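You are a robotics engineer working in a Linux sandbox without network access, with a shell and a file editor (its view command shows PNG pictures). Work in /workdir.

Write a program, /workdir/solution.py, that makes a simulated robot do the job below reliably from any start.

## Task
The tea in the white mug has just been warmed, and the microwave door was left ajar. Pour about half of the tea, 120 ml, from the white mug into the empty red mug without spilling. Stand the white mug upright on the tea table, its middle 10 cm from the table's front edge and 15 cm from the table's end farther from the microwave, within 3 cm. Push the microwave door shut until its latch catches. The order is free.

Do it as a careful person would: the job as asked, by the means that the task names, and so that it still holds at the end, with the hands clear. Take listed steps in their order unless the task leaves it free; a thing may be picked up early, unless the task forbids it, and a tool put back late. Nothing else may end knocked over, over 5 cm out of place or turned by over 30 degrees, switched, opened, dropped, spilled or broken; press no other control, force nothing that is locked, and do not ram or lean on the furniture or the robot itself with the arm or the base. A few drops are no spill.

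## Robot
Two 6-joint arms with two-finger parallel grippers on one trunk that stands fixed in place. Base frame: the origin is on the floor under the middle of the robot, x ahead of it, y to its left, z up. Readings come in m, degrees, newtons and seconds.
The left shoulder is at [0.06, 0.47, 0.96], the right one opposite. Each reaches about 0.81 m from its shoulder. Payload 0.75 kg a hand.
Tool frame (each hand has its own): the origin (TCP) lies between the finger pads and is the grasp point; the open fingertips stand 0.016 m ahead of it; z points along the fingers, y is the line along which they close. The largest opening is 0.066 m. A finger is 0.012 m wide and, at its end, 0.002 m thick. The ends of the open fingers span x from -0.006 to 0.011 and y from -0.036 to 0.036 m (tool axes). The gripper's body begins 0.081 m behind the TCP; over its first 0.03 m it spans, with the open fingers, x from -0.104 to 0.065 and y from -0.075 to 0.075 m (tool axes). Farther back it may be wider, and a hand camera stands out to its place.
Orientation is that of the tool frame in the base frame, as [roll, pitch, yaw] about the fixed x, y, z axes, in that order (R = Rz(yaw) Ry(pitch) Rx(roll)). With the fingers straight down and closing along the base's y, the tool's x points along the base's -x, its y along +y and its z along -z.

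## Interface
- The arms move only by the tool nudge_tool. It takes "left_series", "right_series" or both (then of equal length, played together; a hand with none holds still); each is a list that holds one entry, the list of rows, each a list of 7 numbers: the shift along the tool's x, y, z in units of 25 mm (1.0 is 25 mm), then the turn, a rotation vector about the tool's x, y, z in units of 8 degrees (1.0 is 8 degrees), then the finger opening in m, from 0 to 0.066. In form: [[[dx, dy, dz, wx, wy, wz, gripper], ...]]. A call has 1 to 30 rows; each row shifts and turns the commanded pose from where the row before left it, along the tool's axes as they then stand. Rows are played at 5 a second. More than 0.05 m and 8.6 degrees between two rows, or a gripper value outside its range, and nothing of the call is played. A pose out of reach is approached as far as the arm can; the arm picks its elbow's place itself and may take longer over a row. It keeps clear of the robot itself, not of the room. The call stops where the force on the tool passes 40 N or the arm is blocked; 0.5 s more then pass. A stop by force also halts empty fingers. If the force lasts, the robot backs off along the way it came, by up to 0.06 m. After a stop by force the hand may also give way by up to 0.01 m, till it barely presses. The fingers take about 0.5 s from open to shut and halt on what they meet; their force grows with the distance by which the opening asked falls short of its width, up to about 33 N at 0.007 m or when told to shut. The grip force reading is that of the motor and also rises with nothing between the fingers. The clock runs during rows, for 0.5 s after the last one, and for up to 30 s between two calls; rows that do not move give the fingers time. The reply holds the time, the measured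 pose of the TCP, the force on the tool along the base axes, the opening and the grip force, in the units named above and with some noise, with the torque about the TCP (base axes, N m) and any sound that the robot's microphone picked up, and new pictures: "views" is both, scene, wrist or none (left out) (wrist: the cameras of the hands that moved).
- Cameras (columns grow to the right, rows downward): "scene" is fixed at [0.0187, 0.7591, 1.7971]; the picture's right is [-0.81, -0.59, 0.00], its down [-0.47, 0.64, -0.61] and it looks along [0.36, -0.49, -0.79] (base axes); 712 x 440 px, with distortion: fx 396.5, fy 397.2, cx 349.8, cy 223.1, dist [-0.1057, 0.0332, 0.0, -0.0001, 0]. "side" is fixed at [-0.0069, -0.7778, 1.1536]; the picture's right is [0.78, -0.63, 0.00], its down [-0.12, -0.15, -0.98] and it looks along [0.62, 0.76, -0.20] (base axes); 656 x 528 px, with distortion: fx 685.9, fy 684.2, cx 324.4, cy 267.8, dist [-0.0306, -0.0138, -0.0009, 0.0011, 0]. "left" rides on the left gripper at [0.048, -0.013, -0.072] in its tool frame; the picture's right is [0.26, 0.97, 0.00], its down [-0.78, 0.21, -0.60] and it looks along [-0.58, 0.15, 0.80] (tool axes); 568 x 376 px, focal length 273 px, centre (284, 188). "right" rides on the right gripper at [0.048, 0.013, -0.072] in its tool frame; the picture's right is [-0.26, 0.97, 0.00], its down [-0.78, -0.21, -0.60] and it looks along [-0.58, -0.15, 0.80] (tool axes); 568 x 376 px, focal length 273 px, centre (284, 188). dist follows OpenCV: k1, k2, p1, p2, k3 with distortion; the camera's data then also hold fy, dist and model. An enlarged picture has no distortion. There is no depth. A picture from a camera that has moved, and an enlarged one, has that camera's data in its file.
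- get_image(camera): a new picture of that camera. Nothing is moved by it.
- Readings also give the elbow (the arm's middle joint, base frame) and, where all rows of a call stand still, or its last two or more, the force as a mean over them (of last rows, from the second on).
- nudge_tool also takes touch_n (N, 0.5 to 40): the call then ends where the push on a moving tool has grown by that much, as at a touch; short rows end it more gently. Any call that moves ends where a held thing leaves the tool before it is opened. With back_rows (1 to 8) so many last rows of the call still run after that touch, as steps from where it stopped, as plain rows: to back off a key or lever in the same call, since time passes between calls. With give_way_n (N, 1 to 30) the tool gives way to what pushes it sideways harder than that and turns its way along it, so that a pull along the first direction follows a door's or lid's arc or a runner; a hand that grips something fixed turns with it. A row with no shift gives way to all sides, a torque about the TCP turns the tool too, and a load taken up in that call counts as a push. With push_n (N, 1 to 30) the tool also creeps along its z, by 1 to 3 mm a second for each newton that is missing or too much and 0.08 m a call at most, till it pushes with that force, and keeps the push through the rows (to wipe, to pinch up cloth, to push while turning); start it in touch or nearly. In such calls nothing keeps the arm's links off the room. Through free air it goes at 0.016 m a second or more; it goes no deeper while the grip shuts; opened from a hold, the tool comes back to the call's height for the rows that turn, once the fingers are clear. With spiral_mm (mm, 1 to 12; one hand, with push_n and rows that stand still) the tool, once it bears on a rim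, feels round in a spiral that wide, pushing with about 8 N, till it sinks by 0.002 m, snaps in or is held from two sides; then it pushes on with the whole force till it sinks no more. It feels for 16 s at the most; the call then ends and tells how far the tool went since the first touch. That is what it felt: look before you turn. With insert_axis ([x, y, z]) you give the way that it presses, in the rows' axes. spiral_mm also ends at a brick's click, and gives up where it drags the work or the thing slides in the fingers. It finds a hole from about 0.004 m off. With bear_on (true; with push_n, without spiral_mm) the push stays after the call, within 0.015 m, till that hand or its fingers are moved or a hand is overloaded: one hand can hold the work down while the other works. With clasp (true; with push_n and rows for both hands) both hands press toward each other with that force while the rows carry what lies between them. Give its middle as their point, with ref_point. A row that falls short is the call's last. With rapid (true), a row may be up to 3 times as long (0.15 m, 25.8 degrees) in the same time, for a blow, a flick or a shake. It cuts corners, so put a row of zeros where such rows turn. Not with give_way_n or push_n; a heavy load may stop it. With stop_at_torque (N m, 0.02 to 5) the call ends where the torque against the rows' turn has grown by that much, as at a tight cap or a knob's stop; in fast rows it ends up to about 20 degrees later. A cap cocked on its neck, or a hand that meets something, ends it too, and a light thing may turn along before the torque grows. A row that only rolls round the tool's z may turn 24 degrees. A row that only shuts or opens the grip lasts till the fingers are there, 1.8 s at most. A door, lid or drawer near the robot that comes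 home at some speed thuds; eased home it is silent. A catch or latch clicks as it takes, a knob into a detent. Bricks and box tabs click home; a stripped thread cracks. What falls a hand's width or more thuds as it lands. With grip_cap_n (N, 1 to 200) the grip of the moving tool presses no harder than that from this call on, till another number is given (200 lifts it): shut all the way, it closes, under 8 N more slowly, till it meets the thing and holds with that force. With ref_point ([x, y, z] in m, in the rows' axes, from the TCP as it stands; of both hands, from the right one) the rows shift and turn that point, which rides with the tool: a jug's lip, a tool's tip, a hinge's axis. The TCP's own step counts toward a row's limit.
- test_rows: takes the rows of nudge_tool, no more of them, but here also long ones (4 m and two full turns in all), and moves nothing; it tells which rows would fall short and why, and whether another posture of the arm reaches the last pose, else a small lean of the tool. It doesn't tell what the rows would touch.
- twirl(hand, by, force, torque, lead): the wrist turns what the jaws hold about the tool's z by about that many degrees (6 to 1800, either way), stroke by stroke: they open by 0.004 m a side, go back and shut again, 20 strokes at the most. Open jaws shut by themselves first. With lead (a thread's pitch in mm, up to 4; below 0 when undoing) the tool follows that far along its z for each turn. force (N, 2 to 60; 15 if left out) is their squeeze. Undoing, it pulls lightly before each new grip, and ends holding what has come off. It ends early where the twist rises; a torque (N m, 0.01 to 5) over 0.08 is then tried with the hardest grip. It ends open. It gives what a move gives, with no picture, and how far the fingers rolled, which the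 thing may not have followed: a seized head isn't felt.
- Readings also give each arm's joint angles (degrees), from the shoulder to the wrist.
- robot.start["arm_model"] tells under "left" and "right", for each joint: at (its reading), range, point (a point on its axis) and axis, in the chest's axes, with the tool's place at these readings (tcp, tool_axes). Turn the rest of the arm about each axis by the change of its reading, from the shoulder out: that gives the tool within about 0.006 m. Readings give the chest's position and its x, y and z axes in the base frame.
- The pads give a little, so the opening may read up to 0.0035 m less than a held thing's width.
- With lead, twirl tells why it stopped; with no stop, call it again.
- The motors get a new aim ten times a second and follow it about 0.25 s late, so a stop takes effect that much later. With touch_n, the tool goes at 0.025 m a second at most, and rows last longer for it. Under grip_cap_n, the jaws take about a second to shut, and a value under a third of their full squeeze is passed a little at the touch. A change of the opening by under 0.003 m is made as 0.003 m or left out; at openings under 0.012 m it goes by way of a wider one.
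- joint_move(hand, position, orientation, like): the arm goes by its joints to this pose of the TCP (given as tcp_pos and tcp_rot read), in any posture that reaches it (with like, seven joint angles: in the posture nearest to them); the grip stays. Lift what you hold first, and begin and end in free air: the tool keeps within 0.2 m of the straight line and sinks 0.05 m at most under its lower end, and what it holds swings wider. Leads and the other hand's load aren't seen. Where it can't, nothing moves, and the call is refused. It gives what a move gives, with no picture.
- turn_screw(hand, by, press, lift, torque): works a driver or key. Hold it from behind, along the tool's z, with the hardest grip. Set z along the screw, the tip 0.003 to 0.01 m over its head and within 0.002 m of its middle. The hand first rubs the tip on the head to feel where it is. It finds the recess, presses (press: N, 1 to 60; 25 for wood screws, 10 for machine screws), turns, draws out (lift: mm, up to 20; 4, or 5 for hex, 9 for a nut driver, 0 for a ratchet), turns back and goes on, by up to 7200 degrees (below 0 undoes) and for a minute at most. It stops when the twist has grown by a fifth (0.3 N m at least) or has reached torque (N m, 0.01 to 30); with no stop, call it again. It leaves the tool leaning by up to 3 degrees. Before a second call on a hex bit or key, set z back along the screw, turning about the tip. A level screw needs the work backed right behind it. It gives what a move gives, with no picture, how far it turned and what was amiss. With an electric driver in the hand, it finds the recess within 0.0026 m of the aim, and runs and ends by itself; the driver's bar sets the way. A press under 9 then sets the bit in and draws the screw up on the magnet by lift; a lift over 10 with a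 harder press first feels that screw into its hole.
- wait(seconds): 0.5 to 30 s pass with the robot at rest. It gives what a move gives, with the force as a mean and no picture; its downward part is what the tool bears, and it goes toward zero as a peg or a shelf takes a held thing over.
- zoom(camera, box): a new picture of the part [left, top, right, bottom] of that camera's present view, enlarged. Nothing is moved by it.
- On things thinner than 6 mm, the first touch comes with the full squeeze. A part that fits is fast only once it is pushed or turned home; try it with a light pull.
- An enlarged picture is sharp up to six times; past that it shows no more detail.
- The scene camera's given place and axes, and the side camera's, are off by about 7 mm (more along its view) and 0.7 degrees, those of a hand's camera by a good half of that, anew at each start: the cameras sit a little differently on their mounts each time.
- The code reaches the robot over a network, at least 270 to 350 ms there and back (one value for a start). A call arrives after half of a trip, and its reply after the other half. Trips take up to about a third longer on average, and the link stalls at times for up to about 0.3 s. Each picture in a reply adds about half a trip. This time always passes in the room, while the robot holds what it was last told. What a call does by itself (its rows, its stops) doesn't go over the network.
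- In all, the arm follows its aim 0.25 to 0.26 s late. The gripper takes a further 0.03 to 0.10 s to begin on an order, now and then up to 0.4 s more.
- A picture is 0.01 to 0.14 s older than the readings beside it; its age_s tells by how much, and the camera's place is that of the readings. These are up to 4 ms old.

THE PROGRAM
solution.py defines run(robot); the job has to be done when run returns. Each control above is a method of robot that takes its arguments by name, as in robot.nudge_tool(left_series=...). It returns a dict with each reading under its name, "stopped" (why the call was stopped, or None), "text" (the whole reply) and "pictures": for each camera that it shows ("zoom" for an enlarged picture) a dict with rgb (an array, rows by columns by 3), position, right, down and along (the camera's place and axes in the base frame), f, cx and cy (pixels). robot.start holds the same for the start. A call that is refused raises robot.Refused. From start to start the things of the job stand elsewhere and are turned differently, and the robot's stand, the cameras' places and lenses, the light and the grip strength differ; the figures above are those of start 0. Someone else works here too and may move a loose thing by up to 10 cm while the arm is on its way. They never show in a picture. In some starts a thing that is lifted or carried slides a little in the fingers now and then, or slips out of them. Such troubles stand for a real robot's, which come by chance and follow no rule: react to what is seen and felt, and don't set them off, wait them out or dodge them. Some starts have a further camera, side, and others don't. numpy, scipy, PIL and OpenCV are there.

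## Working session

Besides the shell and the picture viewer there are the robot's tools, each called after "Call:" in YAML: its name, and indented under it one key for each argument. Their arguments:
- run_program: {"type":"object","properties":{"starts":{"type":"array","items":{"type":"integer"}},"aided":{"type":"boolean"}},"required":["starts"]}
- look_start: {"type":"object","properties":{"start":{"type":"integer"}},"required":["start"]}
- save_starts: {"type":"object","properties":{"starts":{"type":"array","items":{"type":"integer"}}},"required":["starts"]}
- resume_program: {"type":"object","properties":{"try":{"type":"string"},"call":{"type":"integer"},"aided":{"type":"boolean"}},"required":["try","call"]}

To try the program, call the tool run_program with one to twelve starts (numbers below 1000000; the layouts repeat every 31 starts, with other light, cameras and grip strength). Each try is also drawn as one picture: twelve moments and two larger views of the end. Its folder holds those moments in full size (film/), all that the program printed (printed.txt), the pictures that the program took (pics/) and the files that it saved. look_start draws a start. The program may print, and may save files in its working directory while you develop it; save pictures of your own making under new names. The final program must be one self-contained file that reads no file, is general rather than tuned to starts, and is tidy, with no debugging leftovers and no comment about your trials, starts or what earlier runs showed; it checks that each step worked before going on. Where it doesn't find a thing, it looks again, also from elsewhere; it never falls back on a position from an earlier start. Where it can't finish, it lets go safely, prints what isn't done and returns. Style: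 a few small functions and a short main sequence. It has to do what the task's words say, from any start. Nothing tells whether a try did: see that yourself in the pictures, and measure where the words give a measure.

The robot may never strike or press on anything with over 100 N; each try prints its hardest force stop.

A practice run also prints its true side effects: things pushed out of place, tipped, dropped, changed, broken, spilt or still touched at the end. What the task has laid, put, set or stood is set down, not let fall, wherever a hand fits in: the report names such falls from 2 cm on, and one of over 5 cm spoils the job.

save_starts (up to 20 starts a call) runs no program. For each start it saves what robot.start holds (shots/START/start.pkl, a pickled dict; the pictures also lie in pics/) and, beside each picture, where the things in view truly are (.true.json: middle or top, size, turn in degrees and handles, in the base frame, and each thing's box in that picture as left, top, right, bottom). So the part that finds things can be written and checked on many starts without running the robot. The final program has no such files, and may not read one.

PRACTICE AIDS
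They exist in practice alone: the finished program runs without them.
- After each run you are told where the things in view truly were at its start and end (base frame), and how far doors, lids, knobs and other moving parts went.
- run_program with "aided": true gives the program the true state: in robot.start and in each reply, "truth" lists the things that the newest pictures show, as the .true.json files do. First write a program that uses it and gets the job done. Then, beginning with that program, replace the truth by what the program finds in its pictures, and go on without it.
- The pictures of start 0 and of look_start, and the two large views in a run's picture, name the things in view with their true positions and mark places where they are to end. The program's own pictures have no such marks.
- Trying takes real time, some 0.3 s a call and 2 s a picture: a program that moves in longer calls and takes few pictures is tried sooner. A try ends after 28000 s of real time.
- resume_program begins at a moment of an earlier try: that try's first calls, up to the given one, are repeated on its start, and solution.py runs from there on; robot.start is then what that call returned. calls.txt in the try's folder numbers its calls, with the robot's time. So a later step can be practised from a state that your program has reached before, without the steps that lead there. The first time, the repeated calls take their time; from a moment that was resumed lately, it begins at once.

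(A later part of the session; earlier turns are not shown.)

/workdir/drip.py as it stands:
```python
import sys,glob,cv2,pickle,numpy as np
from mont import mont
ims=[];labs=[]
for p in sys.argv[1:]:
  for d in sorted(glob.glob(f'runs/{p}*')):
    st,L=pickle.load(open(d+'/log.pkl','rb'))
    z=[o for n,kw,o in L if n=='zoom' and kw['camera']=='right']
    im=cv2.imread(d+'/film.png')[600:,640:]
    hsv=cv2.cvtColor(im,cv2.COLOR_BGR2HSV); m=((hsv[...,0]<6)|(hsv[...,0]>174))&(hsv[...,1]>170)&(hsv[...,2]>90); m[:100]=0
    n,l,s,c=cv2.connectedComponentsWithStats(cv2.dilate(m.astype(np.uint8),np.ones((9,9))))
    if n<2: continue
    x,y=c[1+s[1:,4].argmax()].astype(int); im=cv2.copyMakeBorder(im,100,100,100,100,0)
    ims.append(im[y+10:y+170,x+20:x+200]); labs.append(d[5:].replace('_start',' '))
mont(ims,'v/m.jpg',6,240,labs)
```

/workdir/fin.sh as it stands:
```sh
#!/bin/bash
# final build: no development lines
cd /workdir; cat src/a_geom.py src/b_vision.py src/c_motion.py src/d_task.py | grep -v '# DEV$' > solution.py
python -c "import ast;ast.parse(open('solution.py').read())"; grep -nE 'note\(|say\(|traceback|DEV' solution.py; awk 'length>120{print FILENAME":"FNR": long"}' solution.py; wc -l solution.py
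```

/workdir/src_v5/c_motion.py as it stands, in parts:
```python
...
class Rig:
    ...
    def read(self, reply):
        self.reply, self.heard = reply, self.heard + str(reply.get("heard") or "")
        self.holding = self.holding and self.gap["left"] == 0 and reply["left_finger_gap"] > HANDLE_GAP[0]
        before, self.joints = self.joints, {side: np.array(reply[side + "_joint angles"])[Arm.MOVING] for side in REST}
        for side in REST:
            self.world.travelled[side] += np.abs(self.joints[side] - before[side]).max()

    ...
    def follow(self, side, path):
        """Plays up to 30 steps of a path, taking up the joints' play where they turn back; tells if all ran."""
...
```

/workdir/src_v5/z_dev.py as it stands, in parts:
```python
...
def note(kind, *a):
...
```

```bash
cd /workdir && sed -n 330,700p solution.py
```

```text
    def tool(self, side, joints, state=None):
        state = self.mean if state is None else state
        return self.arms[side].tool(joints[side] + state[SLOTS[side]])

    def camera(self, side, joints, state=None):
        state = self.mean if state is None else state
        return self.tool(side, joints, state) @ self.mounts[side] @ pose_of(state[SLOTS[side + " camera"]])

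    def place(self, name, joints=None, state=None):
        state = self.mean if state is None else state
        pose = pose_of(state[SLOTS[name]])
        if name == "held":  # its numbers tell how the mug has shifted and turned in the fingers, about the TCP
            return self.tool("left", joints, state) @ invert(GRASP) @ shift(GRASP[:3, 3]) @ pose @ shift(-GRASP[:3, 3])
        return pose

    def relative(self, view, name, state=None):
        """A thing's pose in the frame of the view's camera."""
        state = self.mean if state is None else state
        if name == "fingers":
            return invert(self.mounts[view.side] @ pose_of(state[SLOTS[view.side + " camera"]]))
        return invert(self.camera(view.side, view.joints, state)) @ self.place(name, view.joints, state)

    def view(self, picture, side, joints):
        """Takes in a picture; the joints' offsets have drifted a little on the way to it."""
        for arm, degrees in self.travelled.items():
            self.loosen(arm, np.full(6, 0.25 * min(1, degrees / 40) ** 0.5))
            self.travelled[arm] = 0
        view = View(picture, side, joints)
        for mirror in ([1, 1, 1], [1, -1, 1]):
            pixels = view.project(apply(self.relative(view, "fingers"), FINGER * mirror))
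            view.cover(np.r_[pixels, pixels[[1, 3]] + 20 * (pixels[[0, 4]] - pixels[[1, 3]])])
        return view

    def trace(self, view, name, state):
        """A thing's outline in the picture: pixels, outward normals, and the pixels' slope by the state."""
        middle, pixels, normals = view.lay(self.outlines[name], self.relative(view, name, state))
        slope = np.zeros(pixels.shape + state.shape)
        for slot in {view.side + " camera", view.side, name, "left" if name == "held" else name} & set(SLOTS):
            for i in range(SLOTS[slot].start, SLOTS[slot].stop):
                nudged = self.relative(view, name, state + 1e-5 * (np.arange(len(state)) == i))
                slope[..., i] = (view.project(apply(nudged, middle)) - pixels) / 1e-5
        return pixels, normals, slope

    def roam(self, view, name, state, reach):
        """A random search, coarse to fine, for the state that lays the outline on edges of its colour."""
        prior, root = np.linalg.inv(self.spread), np.linalg.cholesky(self.spread)
        while reach > 1.5:
            pixels, normals, slope = self.trace(view, name, state)
            span = np.clip(reach / 3, 1.5, 5)
            image = view.shade(COLOURS[name], span / 2)
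            inside = np.isfinite(sample(image, pixels))
            if inside.sum() < 10:
                break
            across = np.einsum("nd,ndk->nk", normals[inside], slope[inside]) @ root / inside.sum() ** 0.5
            effects, ways = (part[:6] for part in np.linalg.svd(across, full_matrices=False)[1:])
            sizes = (effects > 0.3) / np.sqrt(0.5 + (effects / reach) ** 2)
            steps = self.random.standard_normal((1500, 6)) * sizes @ ways @ root.T
            score = support(image, pixels + np.tensordot(steps, slope, (1, 2)), normals, span)
            off = state + steps - self.mean
            best = np.argsort(((off @ prior) * off).sum(1) * 0.25 - score)[:5]
            state, reach = state + steps[best[:1 if reach > 6 else 5]].mean(0), reach / 1.7
        return state

    def settle(self, view, name, state):
        """Draws the outline onto the nearest edges; gives state, spread and the shares in view and on edges."""
        prior, scale = np.linalg.inv(self.spread), (view.focal / 273) ** 0.5
        image = view.shade(COLOURS[name], 0.8 * scale)
        for reach in scale * np.array([5, 4, 3, 2.5, 2.5]):
            pixels, normals, slope = self.trace(view, name, state)
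            offsets = np.linspace(-reach, reach, 41)
            found = contrast(image, pixels + offsets[:, None, None] * normals, normals, scale)
            inside, found = np.isfinite(found).all(0), np.nan_to_num(found)
            miss, strength = offsets[found.argmax(0)], np.clip(found.max(0) / 8, 0, 1)
            weight = inside * strength ** 2 * (1 - (miss / reach) ** 2) ** 2
            across = np.einsum("nd,ndk->nk", normals, slope)
            spread = np.linalg.inv(prior + across.T * weight @ across / scale ** 2)
            state = state + spread @ (across.T * weight @ miss / scale ** 2 - prior @ (state - self.mean))
        return state, spread, inside.mean(), weight.sum() / max(1, inside.sum())

    def match(self, view, name, reach=30, least=0.3, strict=None, guesses=None):
        """Finds a thing within about `reach` pixels of its estimate, or of guessed changes to it; tells if it did."""
        starts = np.tile(self.mean, (len(guesses or [0]), 1))
        if guesses:
            starts[:, SLOTS[name]] += guesses
        fits = [self.settle(view, name, self.roam(view, name, start, reach)) for start in starts]
        state, spread, in_view, on_edges = max(fits, key=lambda fit: fit[3] * (fit[2] >= least))
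        if in_view < least or on_edges < (strict or CLEAR[name]):
            return False
        self.mean, self.spread = state, (spread + spread.T) / 2
        return True

    def likeliest(self, view, name, outline, poses, span):
        """The pose at which an outline lies best on edges of a thing's colour, and how well."""
        camera, image = invert(self.camera(view.side, view.joints)), view.shade(COLOURS[name], span / 2)
        scores = [support(image, *view.lay(outline, camera @ pose)[1:], span) for pose in poses]
        return poses[np.argmax(scores)], max(scores)

    def find_mug(self, view, name):
        """Searches the table's front half for a mug's body and checks its wall's colour; tells if it is there."""
        pose, fine = self.place("table"), np.linspace(-0.008, 0.008, 9)
        for xs, ys, span in ((np.arange(0.03, 0.3, 0.01), np.arange(-0.87, 0, 0.01), 4), (fine, fine, 2)):
            pose = self.likeliest(view, name, body_outline, [pose @ shift([x, y, 0]) for x in xs for y in ys], span)[0]
        self.assume(name, numbers_of(pose), [0.005, 0.005, 0, 0, 0, 0])
        if name == "white":
            self.outlines["white"] = body_outline
        pose = self.relative(view, name)
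        wall = MUG_RADIUS * unit(invert(pose)[:3, 3] * [1, 1, 0]) + np.linspace(0.2, 0.8, 7)[:, None] * MUG_HEIGHT * Z
        tone = sample(view.shade(COLOURS[name], 2), view.project(apply(pose, wall)))
        return (tone > 15).sum() >= 4 and self.match(view, name, 5, 0.6)

    def handled(self, view, name):
        """A mug's pose, turned so that its handle lies best on the picture, and how well it does."""
        poses = [self.place(name) @ turn(Z * angle) for angle in range(0, 360, 2)]
        return self.likeliest(view, name, handle_outline, poses, 4)

    def find_handle(self, view):
        """Searches round the white mug's body for its handle; tells if it is there."""
        pose, score = self.handled(view, "white")
        self.mean[SLOTS["white"]], self.outlines["white"] = numbers_of(pose), white_mug_outline
        self.loosen("white", [0, 0, 0, 0, 0, 5])
        return score > 10 and self.match(view, "white", 10)

    def tea_in(self, view, name):
        """The millilitres in an upright mug, from where its far wall meets the tea; None if that is not seen."""
        pose = self.relative(view, name)
        eye = invert(pose)[:3, 3]
        far = np.arctan2(-eye[1], -eye[0])
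        heights = np.arange(MUG_FLOOR - 0.01, MUG_HEIGHT - 0.005, 0.00025)
        wall = np.array([arc(MUG_BORE, height, far - 0.7, far + 0.7, 24).mean(1) for height in heights])
        exits = wall + (eye - wall) * ((MUG_HEIGHT - wall[..., 2:]) / (eye[2] - wall[..., 2:]))
        tone = sample(view.shade(whiteness, 0.8), view.project(apply(pose, wall)))
        tone[np.hypot(exits[..., 0], exits[..., 1]) > MUG_BORE - 0.001] = np.nan
        rise = tone[8:] - tone[:-8]
        seen = np.isfinite(rise).sum(1) >= 8
        if not seen.any():
            return None
        steps = np.nanmedian(rise[seen], axis=1)
        level = heights[4:-4][seen][steps.argmax()]
        return 1e6 * np.pi * MUG_BORE ** 2 * (level - MUG_FLOOR) if steps.max() > 10 else None


# ---------------------------------------------------------------- moving and looking

def play(lever, loaded):
    """By how much each joint's command leads its reading while it moves down, and up, its scale."""
    down = [-0.25, -1.0 - lever * (2.2 + 2.2 * loaded), -0.75 - 0.45 * loaded, -0.25, -0.25, -0.25]
    up = [0.25, -0.2 - lever * loaded, -0.05 - 0.3 * loaded, 0.25, 0.25, 0.25]
    return np.array([down, up])


class Rig:
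    """The robot, steered by the hands' estimated true poses."""

    def __init__(self, robot):
        self.robot, self.world = robot, World(robot.start)
        self.gap = {side: OPEN for side in REST}
        self.lead = {side: play(0.3, False).mean(0) for side in REST}
        self.joints = {side: arm.home for side, arm in self.world.arms.items()}
        self.heard, self.holding, self.lean, self.red_home = "", False, 0, None
        self.read(robot.start)

    def read(self, reply):
        self.reply, self.heard = reply, self.heard + str(reply.get("heard") or "")
        self.holding = self.holding and self.gap["left"] == 0 and reply["left_finger_gap"] > HANDLE_GAP[0]
        before, self.joints = self.joints, {side: np.array(reply[side + "_joint angles"])[Arm.MOVING] for side in REST}
        for side in REST:
            self.world.travelled[side] += np.abs(self.joints[side] - before[side]).max()

    def tool(self, side):
        return self.world.tool(side, self.joints)

    def place(self, name):
        return self.world.place(name, self.joints)

    def posture(self, side, goal, joints):
        """Joint readings near `joints` at which the hand is truly at `goal`, or None."""
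        offsets = self.world.mean[SLOTS[side]]
        found = self.world.arms[side].solve(goal, joints + offsets)
        return None if found is None else found - offsets

    def route(self, side, goals, pace=0.028, swing=6.0):
        """Joint readings along straight lines through the goals, or None if the arm cannot follow them."""
        pose, path = self.tool(side), [self.joints[side]]
        for goal in goals:
            way, angle = np.linalg.norm([(goal - pose)[:3, 3], rotation_of(invert(pose) @ goal)], axis=1)
            for share in np.linspace(0, 1, int(max(way / pace, angle / swing)) + 2)[1:]:
                path.append(self.posture(side, between(pose, goal, share), path[-1]))
                if path[-1] is None or np.abs(path[-1] - path[-2]).max() > 25:
                    return None
            pose = goal
        return path

    def follow(self, side, path):
        """Plays up to 30 steps of a path, taking up the joints' play where they turn back; tells if all ran."""
        arm, lead, rows = self.world.arms[side], self.lead[side], []
        for here, there in zip(path, path[1:]):
            bounds = play(abs(np.degrees(arm.jacobian(there)[2, 1])), self.holding and side == "left")
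            after = lead + np.clip(np.clip(lead + 4 * (there - here), *bounds) - lead, -1.4, 1.4)
            step, lead = invert(arm.tool(here + lead)) @ arm.tool(there + after), after
            rows.append(np.r_[step[:3, 3] / 0.025, rotation_of(step) / 8, self.gap[side]].tolist())
        expected = self.joints[side] + path[-1] - path[0]
        self.read(self.robot.nudge_tool(**{side + "_series": [rows]}))
        self.lead[side] = np.clip(0 if self.reply["stopped"] else lead + expected - self.joints[side], *bounds)
        return not self.reply["stopped"]

    def move(self, side, *goals, pace=0.028, swing=6.0):
        """Moves through the goals, by at most `pace` and `swing` a row; tells if nothing stopped the arm."""
        path = self.route(side, goals, pace, swing)
        if path is None:
            raise Trouble(f"the {side} arm cannot reach where it has to go")
        done = all(self.follow(side, path[i:i + 31]) for i in range(0, len(path) - 1, 30))
        return done

    def stairs(self, side, goal):
        """The way to a goal; on a long arm shoulder and elbow take turns on it, the rising one first.

        Where these two work against each other, their friction reads as a force that stops the arm.
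        """
        path, arm, start = self.route(side, [goal]), self.world.arms[side], self.tool(side)
        if path is None:
            return [goal]
        here, there, rise = path[0], path[-1], np.array([0, -1, -1, 0, 0, 0])
        shoulder, elbow = (there - here)[1:3]
        straightest, hoisting = min(here[2], there[2]), self.holding and side == "left" and elbow > 0
        long = straightest < 58 or hoisting and (straightest < 88 or self.overhung(side, start))
        if not long or shoulder * elbow > -0.06:
            return [goal]
        corner = np.where(rise, np.minimum(here, there), (here + there) / 2)
        count, poses = 2 + int(np.abs(there - here)[1:3].max() / 4), []
        postures = np.r_[np.linspace(here, corner, count) + rise, np.linspace(corner, there, count)]
        for posture, share in zip(postures, np.linspace(0, 1, 2 * count)):
            pose, turned = between(start, goal, share), self.world.tool(side, {side: posture})
            poses.append(shift(apply(turned, arm.wrist) - apply(pose, arm.wrist)) @ pose)
        return poses if self.route(side, poses) else [goal]

    def overhung(self, side, pose):
        """Whether a hand at this pose is so far out that the shoulder may be too weak to lift its load."""
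        return np.hypot(*(pose[:3, 3] - self.world.arms[side].points[1])[:2]) > 0.62

    def bearable(self, side, goal):
        """The goal, moved outwards as far as spares an overhung shoulder from rising."""
        outward = unit((goal[:3, 3] - self.world.arms[side].points[1]) * [1, 1, 0])
        while self.overhung(side, goal) and self.overhung(side, self.tool(side)):
            posture = self.posture(side, goal, self.joints[side])
            if posture is None or posture[1] >= self.joints[side][1]:
                break
            goal = shift(0.001 * outward) @ goal
        return goal

    def go(self, side, goal, within=0.01, sparing=False, **speed):
        """Moves to a goal and corrects until the hand is near enough."""
        for _ in range(4):
            target = self.bearable(side, goal) if sparing else goal
            free = self.move(side, *self.stairs(side, target), **speed)
            if np.linalg.norm((self.tool(side) - target)[:3, 3]) < within and free:
                return
        if not free:
            raise Trouble(f"the {side} arm was stopped: {self.reply['stopped']}")

    def fingers(self, side, gap):
        """Asks for an opening and tells the one reached."""
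        self.gap[side] = gap
        self.follow(side, [self.joints[side]] * 6)
        return self.reply[side + "_finger_gap"]

    def postures(self, side, goal, bend):
        """The postures that reach a goal with the wrist bent to the side of `bend`, the easiest first."""
        seeds = [np.array([30 if side == "right" else 0, 20, 90, twist, 60 * bend, spin])
                 for twist in (-120, 0, 120) for spin in (-120, 0, 120)]
        found = [self.posture(side, goal, seed) for seed in seeds]
        return sorted((q for q in found if q is not None and q[4] * bend > 0), key=lambda q: np.abs(q[3:]).max())

    def turn_over(self, side, posture):
        """Goes by the joints to another posture, in two legs so that each stays near its straight line."""
        for joints in (0.35 * self.joints[side] + 0.65 * posture, posture):
            pose = self.world.arms[side].tool(joints)
            angles = Rotation.from_matrix(pose[:3, :3]).as_euler("xyz", degrees=True)
            self.read(self.robot.joint_move(hand=side, position=pose[:3, 3].tolist(), orientation=angles.tolist(),
                                            like=np.insert(joints, 2, 0).tolist()))

    def travel(self, side, goal, bend=1):
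        """Brings an empty hand to a goal, turning it over at its resting place where need be; tells if it could."""
        if self.joints[side][4] * bend < 0 or self.route(side, [goal]) is None:
            turned = shift(REST[side] - goal[:3, 3]) @ goal
            choices = self.postures(side, goal, bend)
            posture = self.posture(side, turned, choices[0]) if choices else None
            if posture is None:
                return False
            self.go(side, shift(REST[side] - self.tool(side)[:3, 3]) @ self.tool(side), within=0.03)
            self.turn_over(side, posture)
            if self.route(side, [goal]) is None:
                return False
        self.go(side, goal, within=0.02)
        return True

    def watching(self, side, target, heading, elevation, distance, roll=0, row=110):
        """The tool pose whose camera sees `target` from that bearing, mid-picture in that row."""
        mount = self.world.mounts[side]
        ray = mount[:3, :3] @ unit(np.array([0, (row - 188) / 273, 1]))
        level = turn(unit(np.cross(ray, Z)) * np.degrees(np.arccos(ray[2])))
        return aim(target, heading, elevation, roll) @ shift(-distance * Z) @ level @ shift(-mount[:3, 3])

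    def look(self, side, point=None, radius=0.07):
        """A new view of a wrist camera, enlarged round a point if one is given."""
        if point is None:
            return self.world.view(self.robot.get_image(camera=side)["pictures"][side], side, self.joints)
        x, y, depth = apply(invert(self.world.camera(side, self.joints)), point)
        picture = self.robot.start["pictures"][side]
        size, scale = np.array(picture["rgb"].shape[1::-1]), picture["f"] / max(depth, 0.01)
        half = size * min(0.5, scale * radius / size[1])
        middle = np.clip(size / 2 + scale * np.array([x, y]), half, size - half)
        box = np.r_[middle - half, middle + half].astype(int).tolist()
        return self.world.view(self.robot.zoom(camera=side, box=box)["pictures"]["zoom"], side, self.joints)


# ---------------------------------------------------------------- the table and the door

def measure_table(rig):
    """Finds each camera's fingers, and the table's front edge and free end."""
    world = rig.world
    world.assume("table", [0.48, 0.45, TABLE_TOP, 0, 0, 0], [0.05, 0.08, 0, 0, 0, 2])
    for side in REST:
        world.match(View(rig.robot.start["pictures"][side], side, rig.joints), "fingers", 15)
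    found = 0
    for position, heading in (([0.36, 0.40, 1.08], 0), ([0.46, 0.40, 1.06], -65), ([0.36, 0.50, 1.05], -20),
                              ([0.38, 0.30, 1.08], 10)):
        if rig.travel("left", aim(position, heading, 90)):
            found += world.match(rig.look("left"), "table", 100, 0.2)
        if found >= 2 and world.spread[SLOTS["table"], SLOTS["table"]][1, 1] < 0.02 ** 2:
            return
    raise Trouble("the table's corner was not found")


def door_angle(rig):
    """The angle by which the door stands open."""
    world = rig.world
    for along, heading in ((-0.62, 15), (-0.55, 30), (-0.7, 0)):
        target = apply(rig.place("table"), [0.12, along, 0])
        if rig.travel("right", rig.watching("right", target, heading, 58, 0.38, row=130)):
            view = rig.look("right")
            world.match(view, "table", 60, 0.15)
            if world.match(view, "door", 60, 0.5):
                return (world.mean[SLOTS["table"]] - world.mean[SLOTS["door"]])[5]
    raise Trouble("the microwave's door was not found")


def push_door(rig, angle):
    """Pushes the door along its arc with shut fingers, at the end in small steps; tells if the latch clicked."""
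    def pushing(opening, standoff=0.0):
        return rig.place("door") @ turn(Z * (angle - opening)) @ aim([-0.017 - standoff, -0.21, 0.205], 8, 12)

    rig.fingers("right", 0.0)
    if not rig.travel("right", shift(0.03 * Z) @ pushing(angle + 3, 0.08)):
        raise Trouble("the door is out of reach")
    rig.go("right", pushing(angle + 3, 0.03))
    rig.heard = ""
    rig.move("right", *(pushing(opening) for opening in np.linspace(max(angle, 9), 9, 3)), pace=0.006)
    for opening in np.arange(8, -7, -0.8):
        home = "click" in rig.heard or rig.reply["right_force"][0] < -28
        if home or not rig.move("right", pushing(opening), pace=0.003):
            break
    rig.move("right", pushing(0, 0.15))
    rig.fingers("right", OPEN)
    return "click" in rig.heard


def shut_door(rig):
    """Pushes the door until its latch is heard to click and it is seen to be shut."""
    world = rig.world
    ajar = rig.place("table") @ shift([0.2, -0.38, 0]) @ turn(Z * -20)
    world.assume("door", numbers_of(ajar), [0.03, 0.04, 0, 0, 0, 8])
```

```bash
cd /workdir && sed -n 700,1091p solution.py
```

```text
    world.assume("door", numbers_of(ajar), [0.03, 0.04, 0, 0, 0, 8])
    angle = door_angle(rig)
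    for _ in range(3):
        clicked = push_door(rig, angle)
        world.mean[SLOTS["door"]][5] += angle
        world.loosen("door", [0, 0, 0, 0, 0, 4])
        angle = door_angle(rig)
        if clicked and angle < 4:
            return
    raise Trouble("the latch did not catch")


# ---------------------------------------------------------------- finding and taking the mugs

def search(rig, side, name, stations, *bearing):
    """Looks for a mug from one station along the table after another."""
    for along in stations:
        if rig.travel(side, rig.watching(side, apply(rig.place("table"), [0.1, along, 0.05]), *bearing)):
            view = rig.look(side)
            rig.world.match(view, "table", 30, 0.15)
            if rig.world.find_mug(view, name):
                return True
    return False


def watch_red(rig):
    """Finds the red mug and stations the right hand where its camera will see the pouring."""
    for bearing in (60, 45, 75):
        if search(rig, "right", "red", (-0.42, -0.55, -0.3), bearing, 52, 0.38, 160, 215):
            target = apply(rig.place("red"), 0.11 * Z) - 0.03 * X
            poses = [rig.watching("right", target, heading, 55, 0.36, 160, 230) for heading in (85, 75, 65, 55)]
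            station = next((pose for pose in poses if rig.route("right", [pose])), rig.tool("right"))
            rig.go("right", station, within=0.02)
            view = rig.look("right")
            rig.world.match(view, "table", 15, 0.15)
            if rig.world.match(view, "red", 15):
                return
    raise Trouble("the red mug was not found")


def slide_red(rig, place):
    """Takes the red mug by its rim, clear of the handle, and slides it over the table to a place."""
    def pinch(standoff):
        return aim(rig.place("red")[:3, 3] + rim, 18, 50, 180) @ shift(-standoff * Z)

    handle = rig.world.handled(rig.look("right", apply(rig.place("red"), 0.05 * Z), 0.09), "red")[0][:3, 0]
    side = turn(Z * 18)[:3, 1]
    rim = np.copysign(MUG_RADIUS - 0.002, -handle @ side) * side + (MUG_HEIGHT - 0.002) * Z
    rig.world.loosen("red", [0.005, 0.005, 0, 0, 0, 0])
    if not (rig.travel("right", pinch(0.14)) and rig.world.match(rig.look("right"), "red")):
        raise Trouble("the red mug's rim cannot be reached")
    rig.fingers("right", 0.04)
    for standoff in (0.06, 0.03, 0):
        rig.go("right", pinch(standoff), within=0.004, pace=0.01)
    if rig.fingers("right", 0.0) > 0.001:
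        rig.move("right", shift(place - rig.place("red")[:3, 3] + 0.003 * Z) @ rig.tool("right"), pace=0.005)
    let_go(rig, "right")
    watch_red(rig)


def fetch_red(rig):
    """Slides the red mug nearer along the table's front if it stands too far off for pouring; tells if it did."""
    red, shoulder, x = rig.place("red")[:3, 3], rig.world.arms["left"].points[1], rig.place("table")[0, 3] + 0.08
    if np.hypot(*(red - shoulder)[:2]) < POURING_REACH:
        return False
    if rig.red_home is None:
        rig.red_home = red
    y = shoulder[1] - np.sqrt((POURING_REACH - 0.025) ** 2 - (x - shoulder[0]) ** 2)
    slide_red(rig, np.array([x, y, TABLE_TOP]))
    return True


def return_red(rig):
    """Slides the red mug back to where it stood, if it was fetched."""
    for tries_left in (2, 1, 0):
        if rig.red_home is None or np.linalg.norm(rig.place("red")[:3, 3] - rig.red_home) < 0.025:
            return
        if tries_left:
            slide_red(rig, rig.red_home)
    raise Trouble("the red mug does not follow the hand")


def inspect_white(rig):
    """Finds the white mug and tells how many millilitres it holds."""
    for bearing in (-60, -45, -75):
        if search(rig, "left", "white", (-0.2, -0.08, -0.34, -0.45), bearing, 55, 0.33, 0, 130):
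            middle = apply(rig.place("white"), 0.06 * Z)
            for elevation, distance, row in ((58, 0.28, 100), (48, 0.3, 110), (42, 0.34, 120)):
                if rig.travel("left", rig.watching("left", middle, bearing, elevation, distance, 0, row)):
                    break
            view = rig.look("left", middle, 0.08)
            rig.world.loosen("white", [0.005, 0.005, 0, 0, 0, 0])
            tea = rig.world.match(view, "white") and rig.world.find_handle(view) and rig.world.tea_in(view, "white")
            if tea:
                return tea
    raise Trouble("the white mug and its tea were not found")


def grasp_white(rig):
    """Passes one finger through the white mug's handle and shuts the hand, unless the mug has been moved."""
    def approach(standoff):
        return rig.place("white") @ GRASP @ shift(-standoff * Z)

    if not rig.travel("left", shift(0.05 * Z) @ approach(0.16), -1):
        raise Trouble("the white mug's handle is out of reach")
    for lift, standoff in ((0.05, 0.16), (0, 0.13), (0, 0.065)):
        rig.go("left", shift(lift * Z) @ approach(standoff), within=0.005 + lift)
        rig.world.loosen("white", [0.015, 0.015, 0.002, 0, 0, 4])
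        if not rig.world.match(rig.look("left"), "white"):
            return
    rig.fingers("left", 0.028)
    for standoff in (0.045, 0.028, 0.012, 0):
        rig.go("left", approach(standoff), within=0.002, pace=0.008)
    rig.holding = HANDLE_GAP[0] < rig.fingers("left", 0.0) < HANDLE_GAP[1]


def let_go(rig, side="left"):
    """Opens a hand, draws it back along its fingers and raises it."""
    pose = rig.tool(side)
    rig.fingers(side, max(0.026, rig.gap[side]))
    rig.move(side, pose @ shift(-0.06 * Z), pace=0.008)
    rig.fingers(side, OPEN)
    rig.move(side, shift(0.07 * Z) @ pose @ shift(-0.14 * Z))


def hold(rig):
    """The left hand's pose in the frame of the mug that it holds."""
    if not rig.holding:
        raise Trouble("the white mug slipped out of the hand")
    return invert(rig.place("held")) @ rig.tool("left")


def carry(rig, pose, within=0.005, sparing=False):
    """Brings the held mug gently to a pose."""
    rig.go("left", pose @ hold(rig), within, sparing, pace=0.012, swing=3)


def rolled(rig, mug, tilts):
    """The poses at these tilts that the wrist's roll alone gives the mug; tilt 0 is a little back from upright."""
    grip, rolls = hold(rig), np.arange(100, -120, -2.0)
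    reached = np.array([tilt_of(mug @ grip @ turn(Z * roll) @ invert(grip)) for roll in rolls])
    least = reached.argmin()
    chosen = np.interp(tilts, np.r_[0, reached[least:]], np.r_[rolls[least] + 5, rolls[least:]])
    return [mug @ grip @ turn(Z * roll) @ invert(grip) for roll in chosen]


def leaning(rig, place, height):
    """The mug's pose for carrying it above a place: it leans against the way it swings where a grip yields."""
    return rolled(rig, shift(height * Z) @ place @ turn(X * rig.lean) @ GRASP @ invert(hold(rig)), [0])[0]


def take_white(rig):
    """Lifts the white mug by its handle and tells how many millilitres it holds."""
    for _ in range(4):
        tea = inspect_white(rig)
        rig.lean = np.clip(tilt_for(tea) - 15, 0, LEAN)
        grasp_white(rig)
        if rig.holding:
            rig.world.assume("held", [0.002, -0.004, 0, 1, -7, 10], [0.005, 0.006, 0.005, 3, 4, 7])
            rig.move("left", shift(0.015 * Z) @ rig.tool("left"), pace=0.003)
        for height in (0.04, CARRY_HEIGHT):
            if rig.holding:
                carry(rig, leaning(rig, rig.place("white"), height), within=0.02)
        if rig.holding:
            return tea
        let_go(rig)
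    raise Trouble("the white mug could not be taken")


def check_held(rig, view=None):
    """Measures anew how the white mug sits in the fingers, also if it has slid in them; tells if it could."""
    view = view or rig.look("right", apply(rig.place("held"), 0.05 * Z), 0.1)
    rig.world.loosen("held", [0.002, 0.002, 0.002, 1.5, 2, 1.5])
    if rig.world.match(view, "held", 40, strict=0.68):
        return True
    rig.world.loosen("held", [0.005, 0.006, 0.007, 9, 6, 6])
    slides = [[0, 0, -0.0003 * swing, -swing, droop, 0] for swing in (0, 12, 24, 36) for droop in (0, -14)]
    return rig.world.match(view, "held", 40, guesses=slides)


# ---------------------------------------------------------------- pouring

def left_in_mug(tilt):
    """The millilitres that a mug holds at this tilt."""
    x = np.linspace(-MUG_BORE, MUG_BORE, 201)
    depth = np.maximum(0, MUG_HEIGHT - MUG_FLOOR - (x + MUG_BORE) * np.tan(np.radians(tilt)))
    return 1e6 * (2 * np.sqrt(np.maximum(0, MUG_BORE ** 2 - x ** 2)) * depth).sum() * (x[1] - x[0])


def tilt_for(millilitres):
    """The tilt at which so much tea just reaches the lip."""
    tilts = np.arange(80, 0, -0.5)
    return np.interp(millilitres, [left_in_mug(tilt) for tilt in tilts], tilts)


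def clearance(mug, points):
    """How far the nearest of these points is from a mug's body."""
    x, y, z = apply(invert(mug), points).T
    beside, beyond = np.hypot(x, y) - MUG_RADIUS, np.abs(z - MUG_HEIGHT / 2) - MUG_HEIGHT / 2
    return np.hypot(np.maximum(beside, 0), np.maximum(beyond, 0)).min()


def over_red(rig, tilt, peak, gap):
    """The white mug's pose at this tilt, on the roll that brings its lip over the red mug and leaves that gap."""
    centre = apply(rig.place("red"), MUG_HEIGHT * Z)
    rings = ((MUG_RADIUS, 0), (0.062, -0.015), (0.072, -0.026))  # the rim, and wherever the handle may be
    red = centre + np.concatenate([arc(radius, height, 0, 2 * np.pi, 36)[:, 0] for radius, height in rings])
    stance = leaning(rig, turn(Z * POURING_HEADING), 0)
    wanted, flowing, *others = rolled(rig, stance, [tilt, peak - 4, *np.linspace(0, peak, 9)])
    lip = apply(flowing, MUG_BORE * unit(flowing[2, :3] * [-1, -1, 0]) + MUG_HEIGHT * Z)
    offset = centre - lip - 0.002 * unit(flowing[:3, 2] * [1, 1, 0])
    while min(clearance(mug, red - offset) for mug in others) < gap:
        offset = offset + 0.001 * Z
    return shift(offset) @ wanted


def line_up(rig, first, peak):
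    """Lowers the white mug over the red one by sight and tilts it to `first`; tells if it got there."""
    for tilt, gap, short, enough in ((0, 0.035, 0.02, 0), (first, 0.024, 0.006, 0), (first, 0.012, 0, 0.0065),
                                     (first, 0.012, 0, 0.009), (first, 0.012, 0, 0.012)):
        within = max(gap / 4, 0.007 * rig.overhung("left", rig.tool("left")))  # an overhung arm sinks with each move
        carry(rig, shift(short * Y) @ over_red(rig, tilt, peak, gap), within, sparing=True)
        view = rig.look("right", apply(rig.place("held") + rig.place("red"), 0.06 * Z) / 2, 0.145)
        if not check_held(rig, view):
            return False
        view.cover(view.lay(body_outline, rig.world.relative(view, "held"))[1])
        rig.world.loosen("red", [0.003, 0.003, 0, 0, 0, 0])
        if not rig.world.match(view, "red", 20, 0.12):
            return False
        poured = rolled(rig, rig.place("held"), [peak])[0]
        miss = np.linalg.norm(apply(over_red(rig, peak, peak, 0.012) - poured, MUG_HEIGHT * Z))
        if miss < enough:
            return True
    return False


def swing_in(rig):
    """Turns the left hand about its wrist towards the robot, which eases the shoulder's load."""
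    wrist = apply(rig.tool("left"), rig.world.arms["left"].wrist)
    poses, joints = [rig.tool("left")], rig.joints["left"]
    while joints is not None and joints[4] > -99:
        poses.append(shift(wrist) @ turn(Z * -4) @ shift(-wrist) @ poses[-1])
        joints = rig.posture("left", poses[-1], joints)
    rig.move("left", *poses[:-1])


def roll(rig, tilts, swing):
    """Takes the held mug through these tilts by the wrist alone."""
    rig.move("left", *(pose @ hold(rig) for pose in rolled(rig, rig.place("held"), tilts)), swing=swing)


def withdraw(rig):
    """Rolls the white mug back and carries it to above its spot."""
    roll(rig, [0], 4)
    if rig.overhung("left", rig.tool("left")):
        swing_in(rig)
    carry(rig, leaning(rig, spot(rig), CARRY_HEIGHT), within=0.02)


def pour(rig, tea, rest):
    """Tips the mug in one brisk stroke, since a trickle runs down its wall; tells if the red mug was there for it."""
    first, peak = tilt_for(tea) - 8, tilt_for(rest) + OVERTILT
    ready = line_up(rig, first, peak)
    if ready:
        roll(rig, np.r_[np.arange(peak, first, -3)[::-1], np.full(7, peak), np.arange(peak - 6, first, -6)], 8)
    withdraw(rig)
    return ready


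def tea_in_red(rig):
    """The millilitres in the red mug."""
    for _ in range(2):
        view = rig.look("right", apply(rig.place("red"), 0.06 * Z))
        rig.world.loosen("red", [0.003, 0.003, 0, 0, 0, 0])
        tea = rig.world.match(view, "red", 15) and rig.world.tea_in(view, "red")
        if tea:
            return tea
        watch_red(rig)
    raise Trouble("no tea is seen in the red mug")


def serve(rig):
    """Pours until the red mug is seen to hold its share."""
    watch_red(rig)
    tea = take_white(rig)
    rest = tea - WANTED_ML
    for _ in range(6):
        if fetch_red(rig):
            continue
        if pour(rig, tea, rest):
            missing = WANTED_ML - tea_in_red(rig)
            if missing < -20:
                raise Trouble(f"about {-missing:.0f} ml too much ran out")
            if missing < 14:
                return
            rest -= missing
        else:
            watch_red(rig)
            if not check_held(rig):
                set_down(rig, spot(rig))
                take_white(rig)
    raise Trouble("the red mug did not get its share")


# ---------------------------------------------------------------- standing the mug on its spot

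def spot(rig):
    """The white mug's pose on its spot, with its handle towards the robot."""
    return rig.place("table") @ shift(SPOT) @ turn(Z * 180) @ shift(-MIDDLES.mean(0))


def lower(rig, place):
    """Lowers the white mug in small steps until the table bears it."""
    stalls, edge = 0, MUG_FOOT * np.sin(np.radians(tilt_of(place)))
    for _ in range(14):
        height = rig.place("held")[2, 3] - TABLE_TOP
        free = rig.move("left", shift((height - 0.005) * Z) @ place @ hold(rig), pace=0.002)
        stalls = stalls + 1 if rig.place("held")[2, 3] - TABLE_TOP > height - 0.0012 else 0
        if not free or stalls > (height > edge + 0.008) or height < edge - 0.008:
            return


def set_down(rig, place):
    """Stands the white mug at a place and lets go.

    A mug that has swung in the fingers lands on its foot's edge, so that the hand's camera stays off the table,
    and is then eased upright in a loose grip.
    """
    carry(rig, leaning(rig, place, 0.05))
    check_held(rig)
    swung = min(0, rig.world.mean[SLOTS["held"]][3] + 6)
    carry(rig, shift(0.03 * Z) @ place @ turn(X * swung))
    lower(rig, place @ turn(X * swung))
    if swung:
        rig.fingers("left", 0.016)
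        rig.move("left", shift(0.7 * MUG_FOOT * np.radians(swung) * Z) @ rig.tool("left"), pace=0.002)
    rig.world.assume("white", numbers_of(place), [0.012, 0.012, 0, 0, 0, 8])
    let_go(rig)


def stand_white(rig):
    """Stands the white mug on its spot and measures where it has come to stand."""
    for _ in range(3):
        if not rig.holding:
            take_white(rig)
        withdraw(rig)
        set_down(rig, spot(rig))
        rig.travel("left", rig.watching("left", apply(rig.place("table"), SPOT / 2), -20, 58, 0.36, 0, 110))
        view = rig.look("left")
        if not (rig.world.match(view, "table", 30, 0.15) and rig.world.match(view, "white", 40, 0.6)):
            inspect_white(rig)
        misses = apply(rig.place("white"), MIDDLES) - apply(rig.place("table"), SPOT)
        if np.linalg.norm(misses, axis=1).max() < 0.024:
            return
    raise Trouble("the white mug does not stay on its spot")


# ---------------------------------------------------------------- the job

def free_hands(rig):
    """Opens and draws back any hand that a failed step has left shut without the mug."""
    for side in REST:
        if rig.gap[side] < OPEN and not (rig.holding and side == "left"):
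            let_go(rig, side)


def put_back(rig):
    """Stands the white mug where it was taken from, if it is still in the hand."""
    if rig.holding:
        carry(rig, leaning(rig, rig.place("white"), CARRY_HEIGHT), within=0.02)
        set_down(rig, rig.place("white"))


def attempt(rig, step, job):
    """Runs a step and tells if it worked; if not, says what is left undone."""
    try:
        step(rig)
        return True
    except (Trouble, rig.robot.Refused, ValueError) as trouble:
        print(f"Not done: {job}, because {trouble}.")
        return False


def run(robot):
    rig = Rig(robot)
    if not attempt(rig, measure_table, "any part of the job"):
        return
    for step, job in ((shut_door, "shutting the microwave"), (serve, "pouring the tea"),
                      (stand_white, "standing the white mug on its spot"), (put_back, "putting the white mug down"),
                      (return_red, "putting the red mug back")):
        if not attempt(rig, step, job):
            attempt(rig, free_hands, "freeing the hands")
```

```bash
cd /workdir && grep -n -B2 -A4 'done = all' src/c_motion.py
```

```text
69-        if path is None:
70-            raise Trouble(f"the {side} arm cannot reach where it has to go")
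71:        done = all(self.follow(side, path[i:i + 31]) for i in range(0, len(path) - 1, 30))
72-        note("move", side, goals[-1], self)  # DEV
73-        return done
74-
75-    def stairs(self, side, goal):
```

```bash
cd /workdir && python - <<'E'
p='src/c_motion.py'
s=open(p).read()
old='''        done = all(self.follow(side, path[i:i + 31]) for i in range(0, len(path) - 1, 30))
        note("move", side, goals[-1], self)  # DEV
        return done
'''
new='''        return all(self.follow(side, path[i:i + 31]) for i in range(0, len(path) - 1, 30))
'''
assert old in s
open(p,'w').write(s.replace(old,new))
p='drip.py'
s=open(p).read()
s='\n'.join(l for l in s.split('\n') if 'log.pkl' not in l and "n=='zoom'" not in l)
open(p,'w').write(s)
E
./fin.sh; python -m pyflakes solution.py 2>&1 | head; grep -nE 'open\(|import |print\(' solution.py; cp solution.py final_v1.py; md5sum solution.py
```

```text
1090 solution.py
python3.13: No module named pyflakes
7:import cv2
8:import numpy as np
9:from scipy.spatial.transform import Rotation
1078:        print(f"Not done: {job}, because {trouble}.")
e3c68219accacac02add8c873d274f56  solution.py
```

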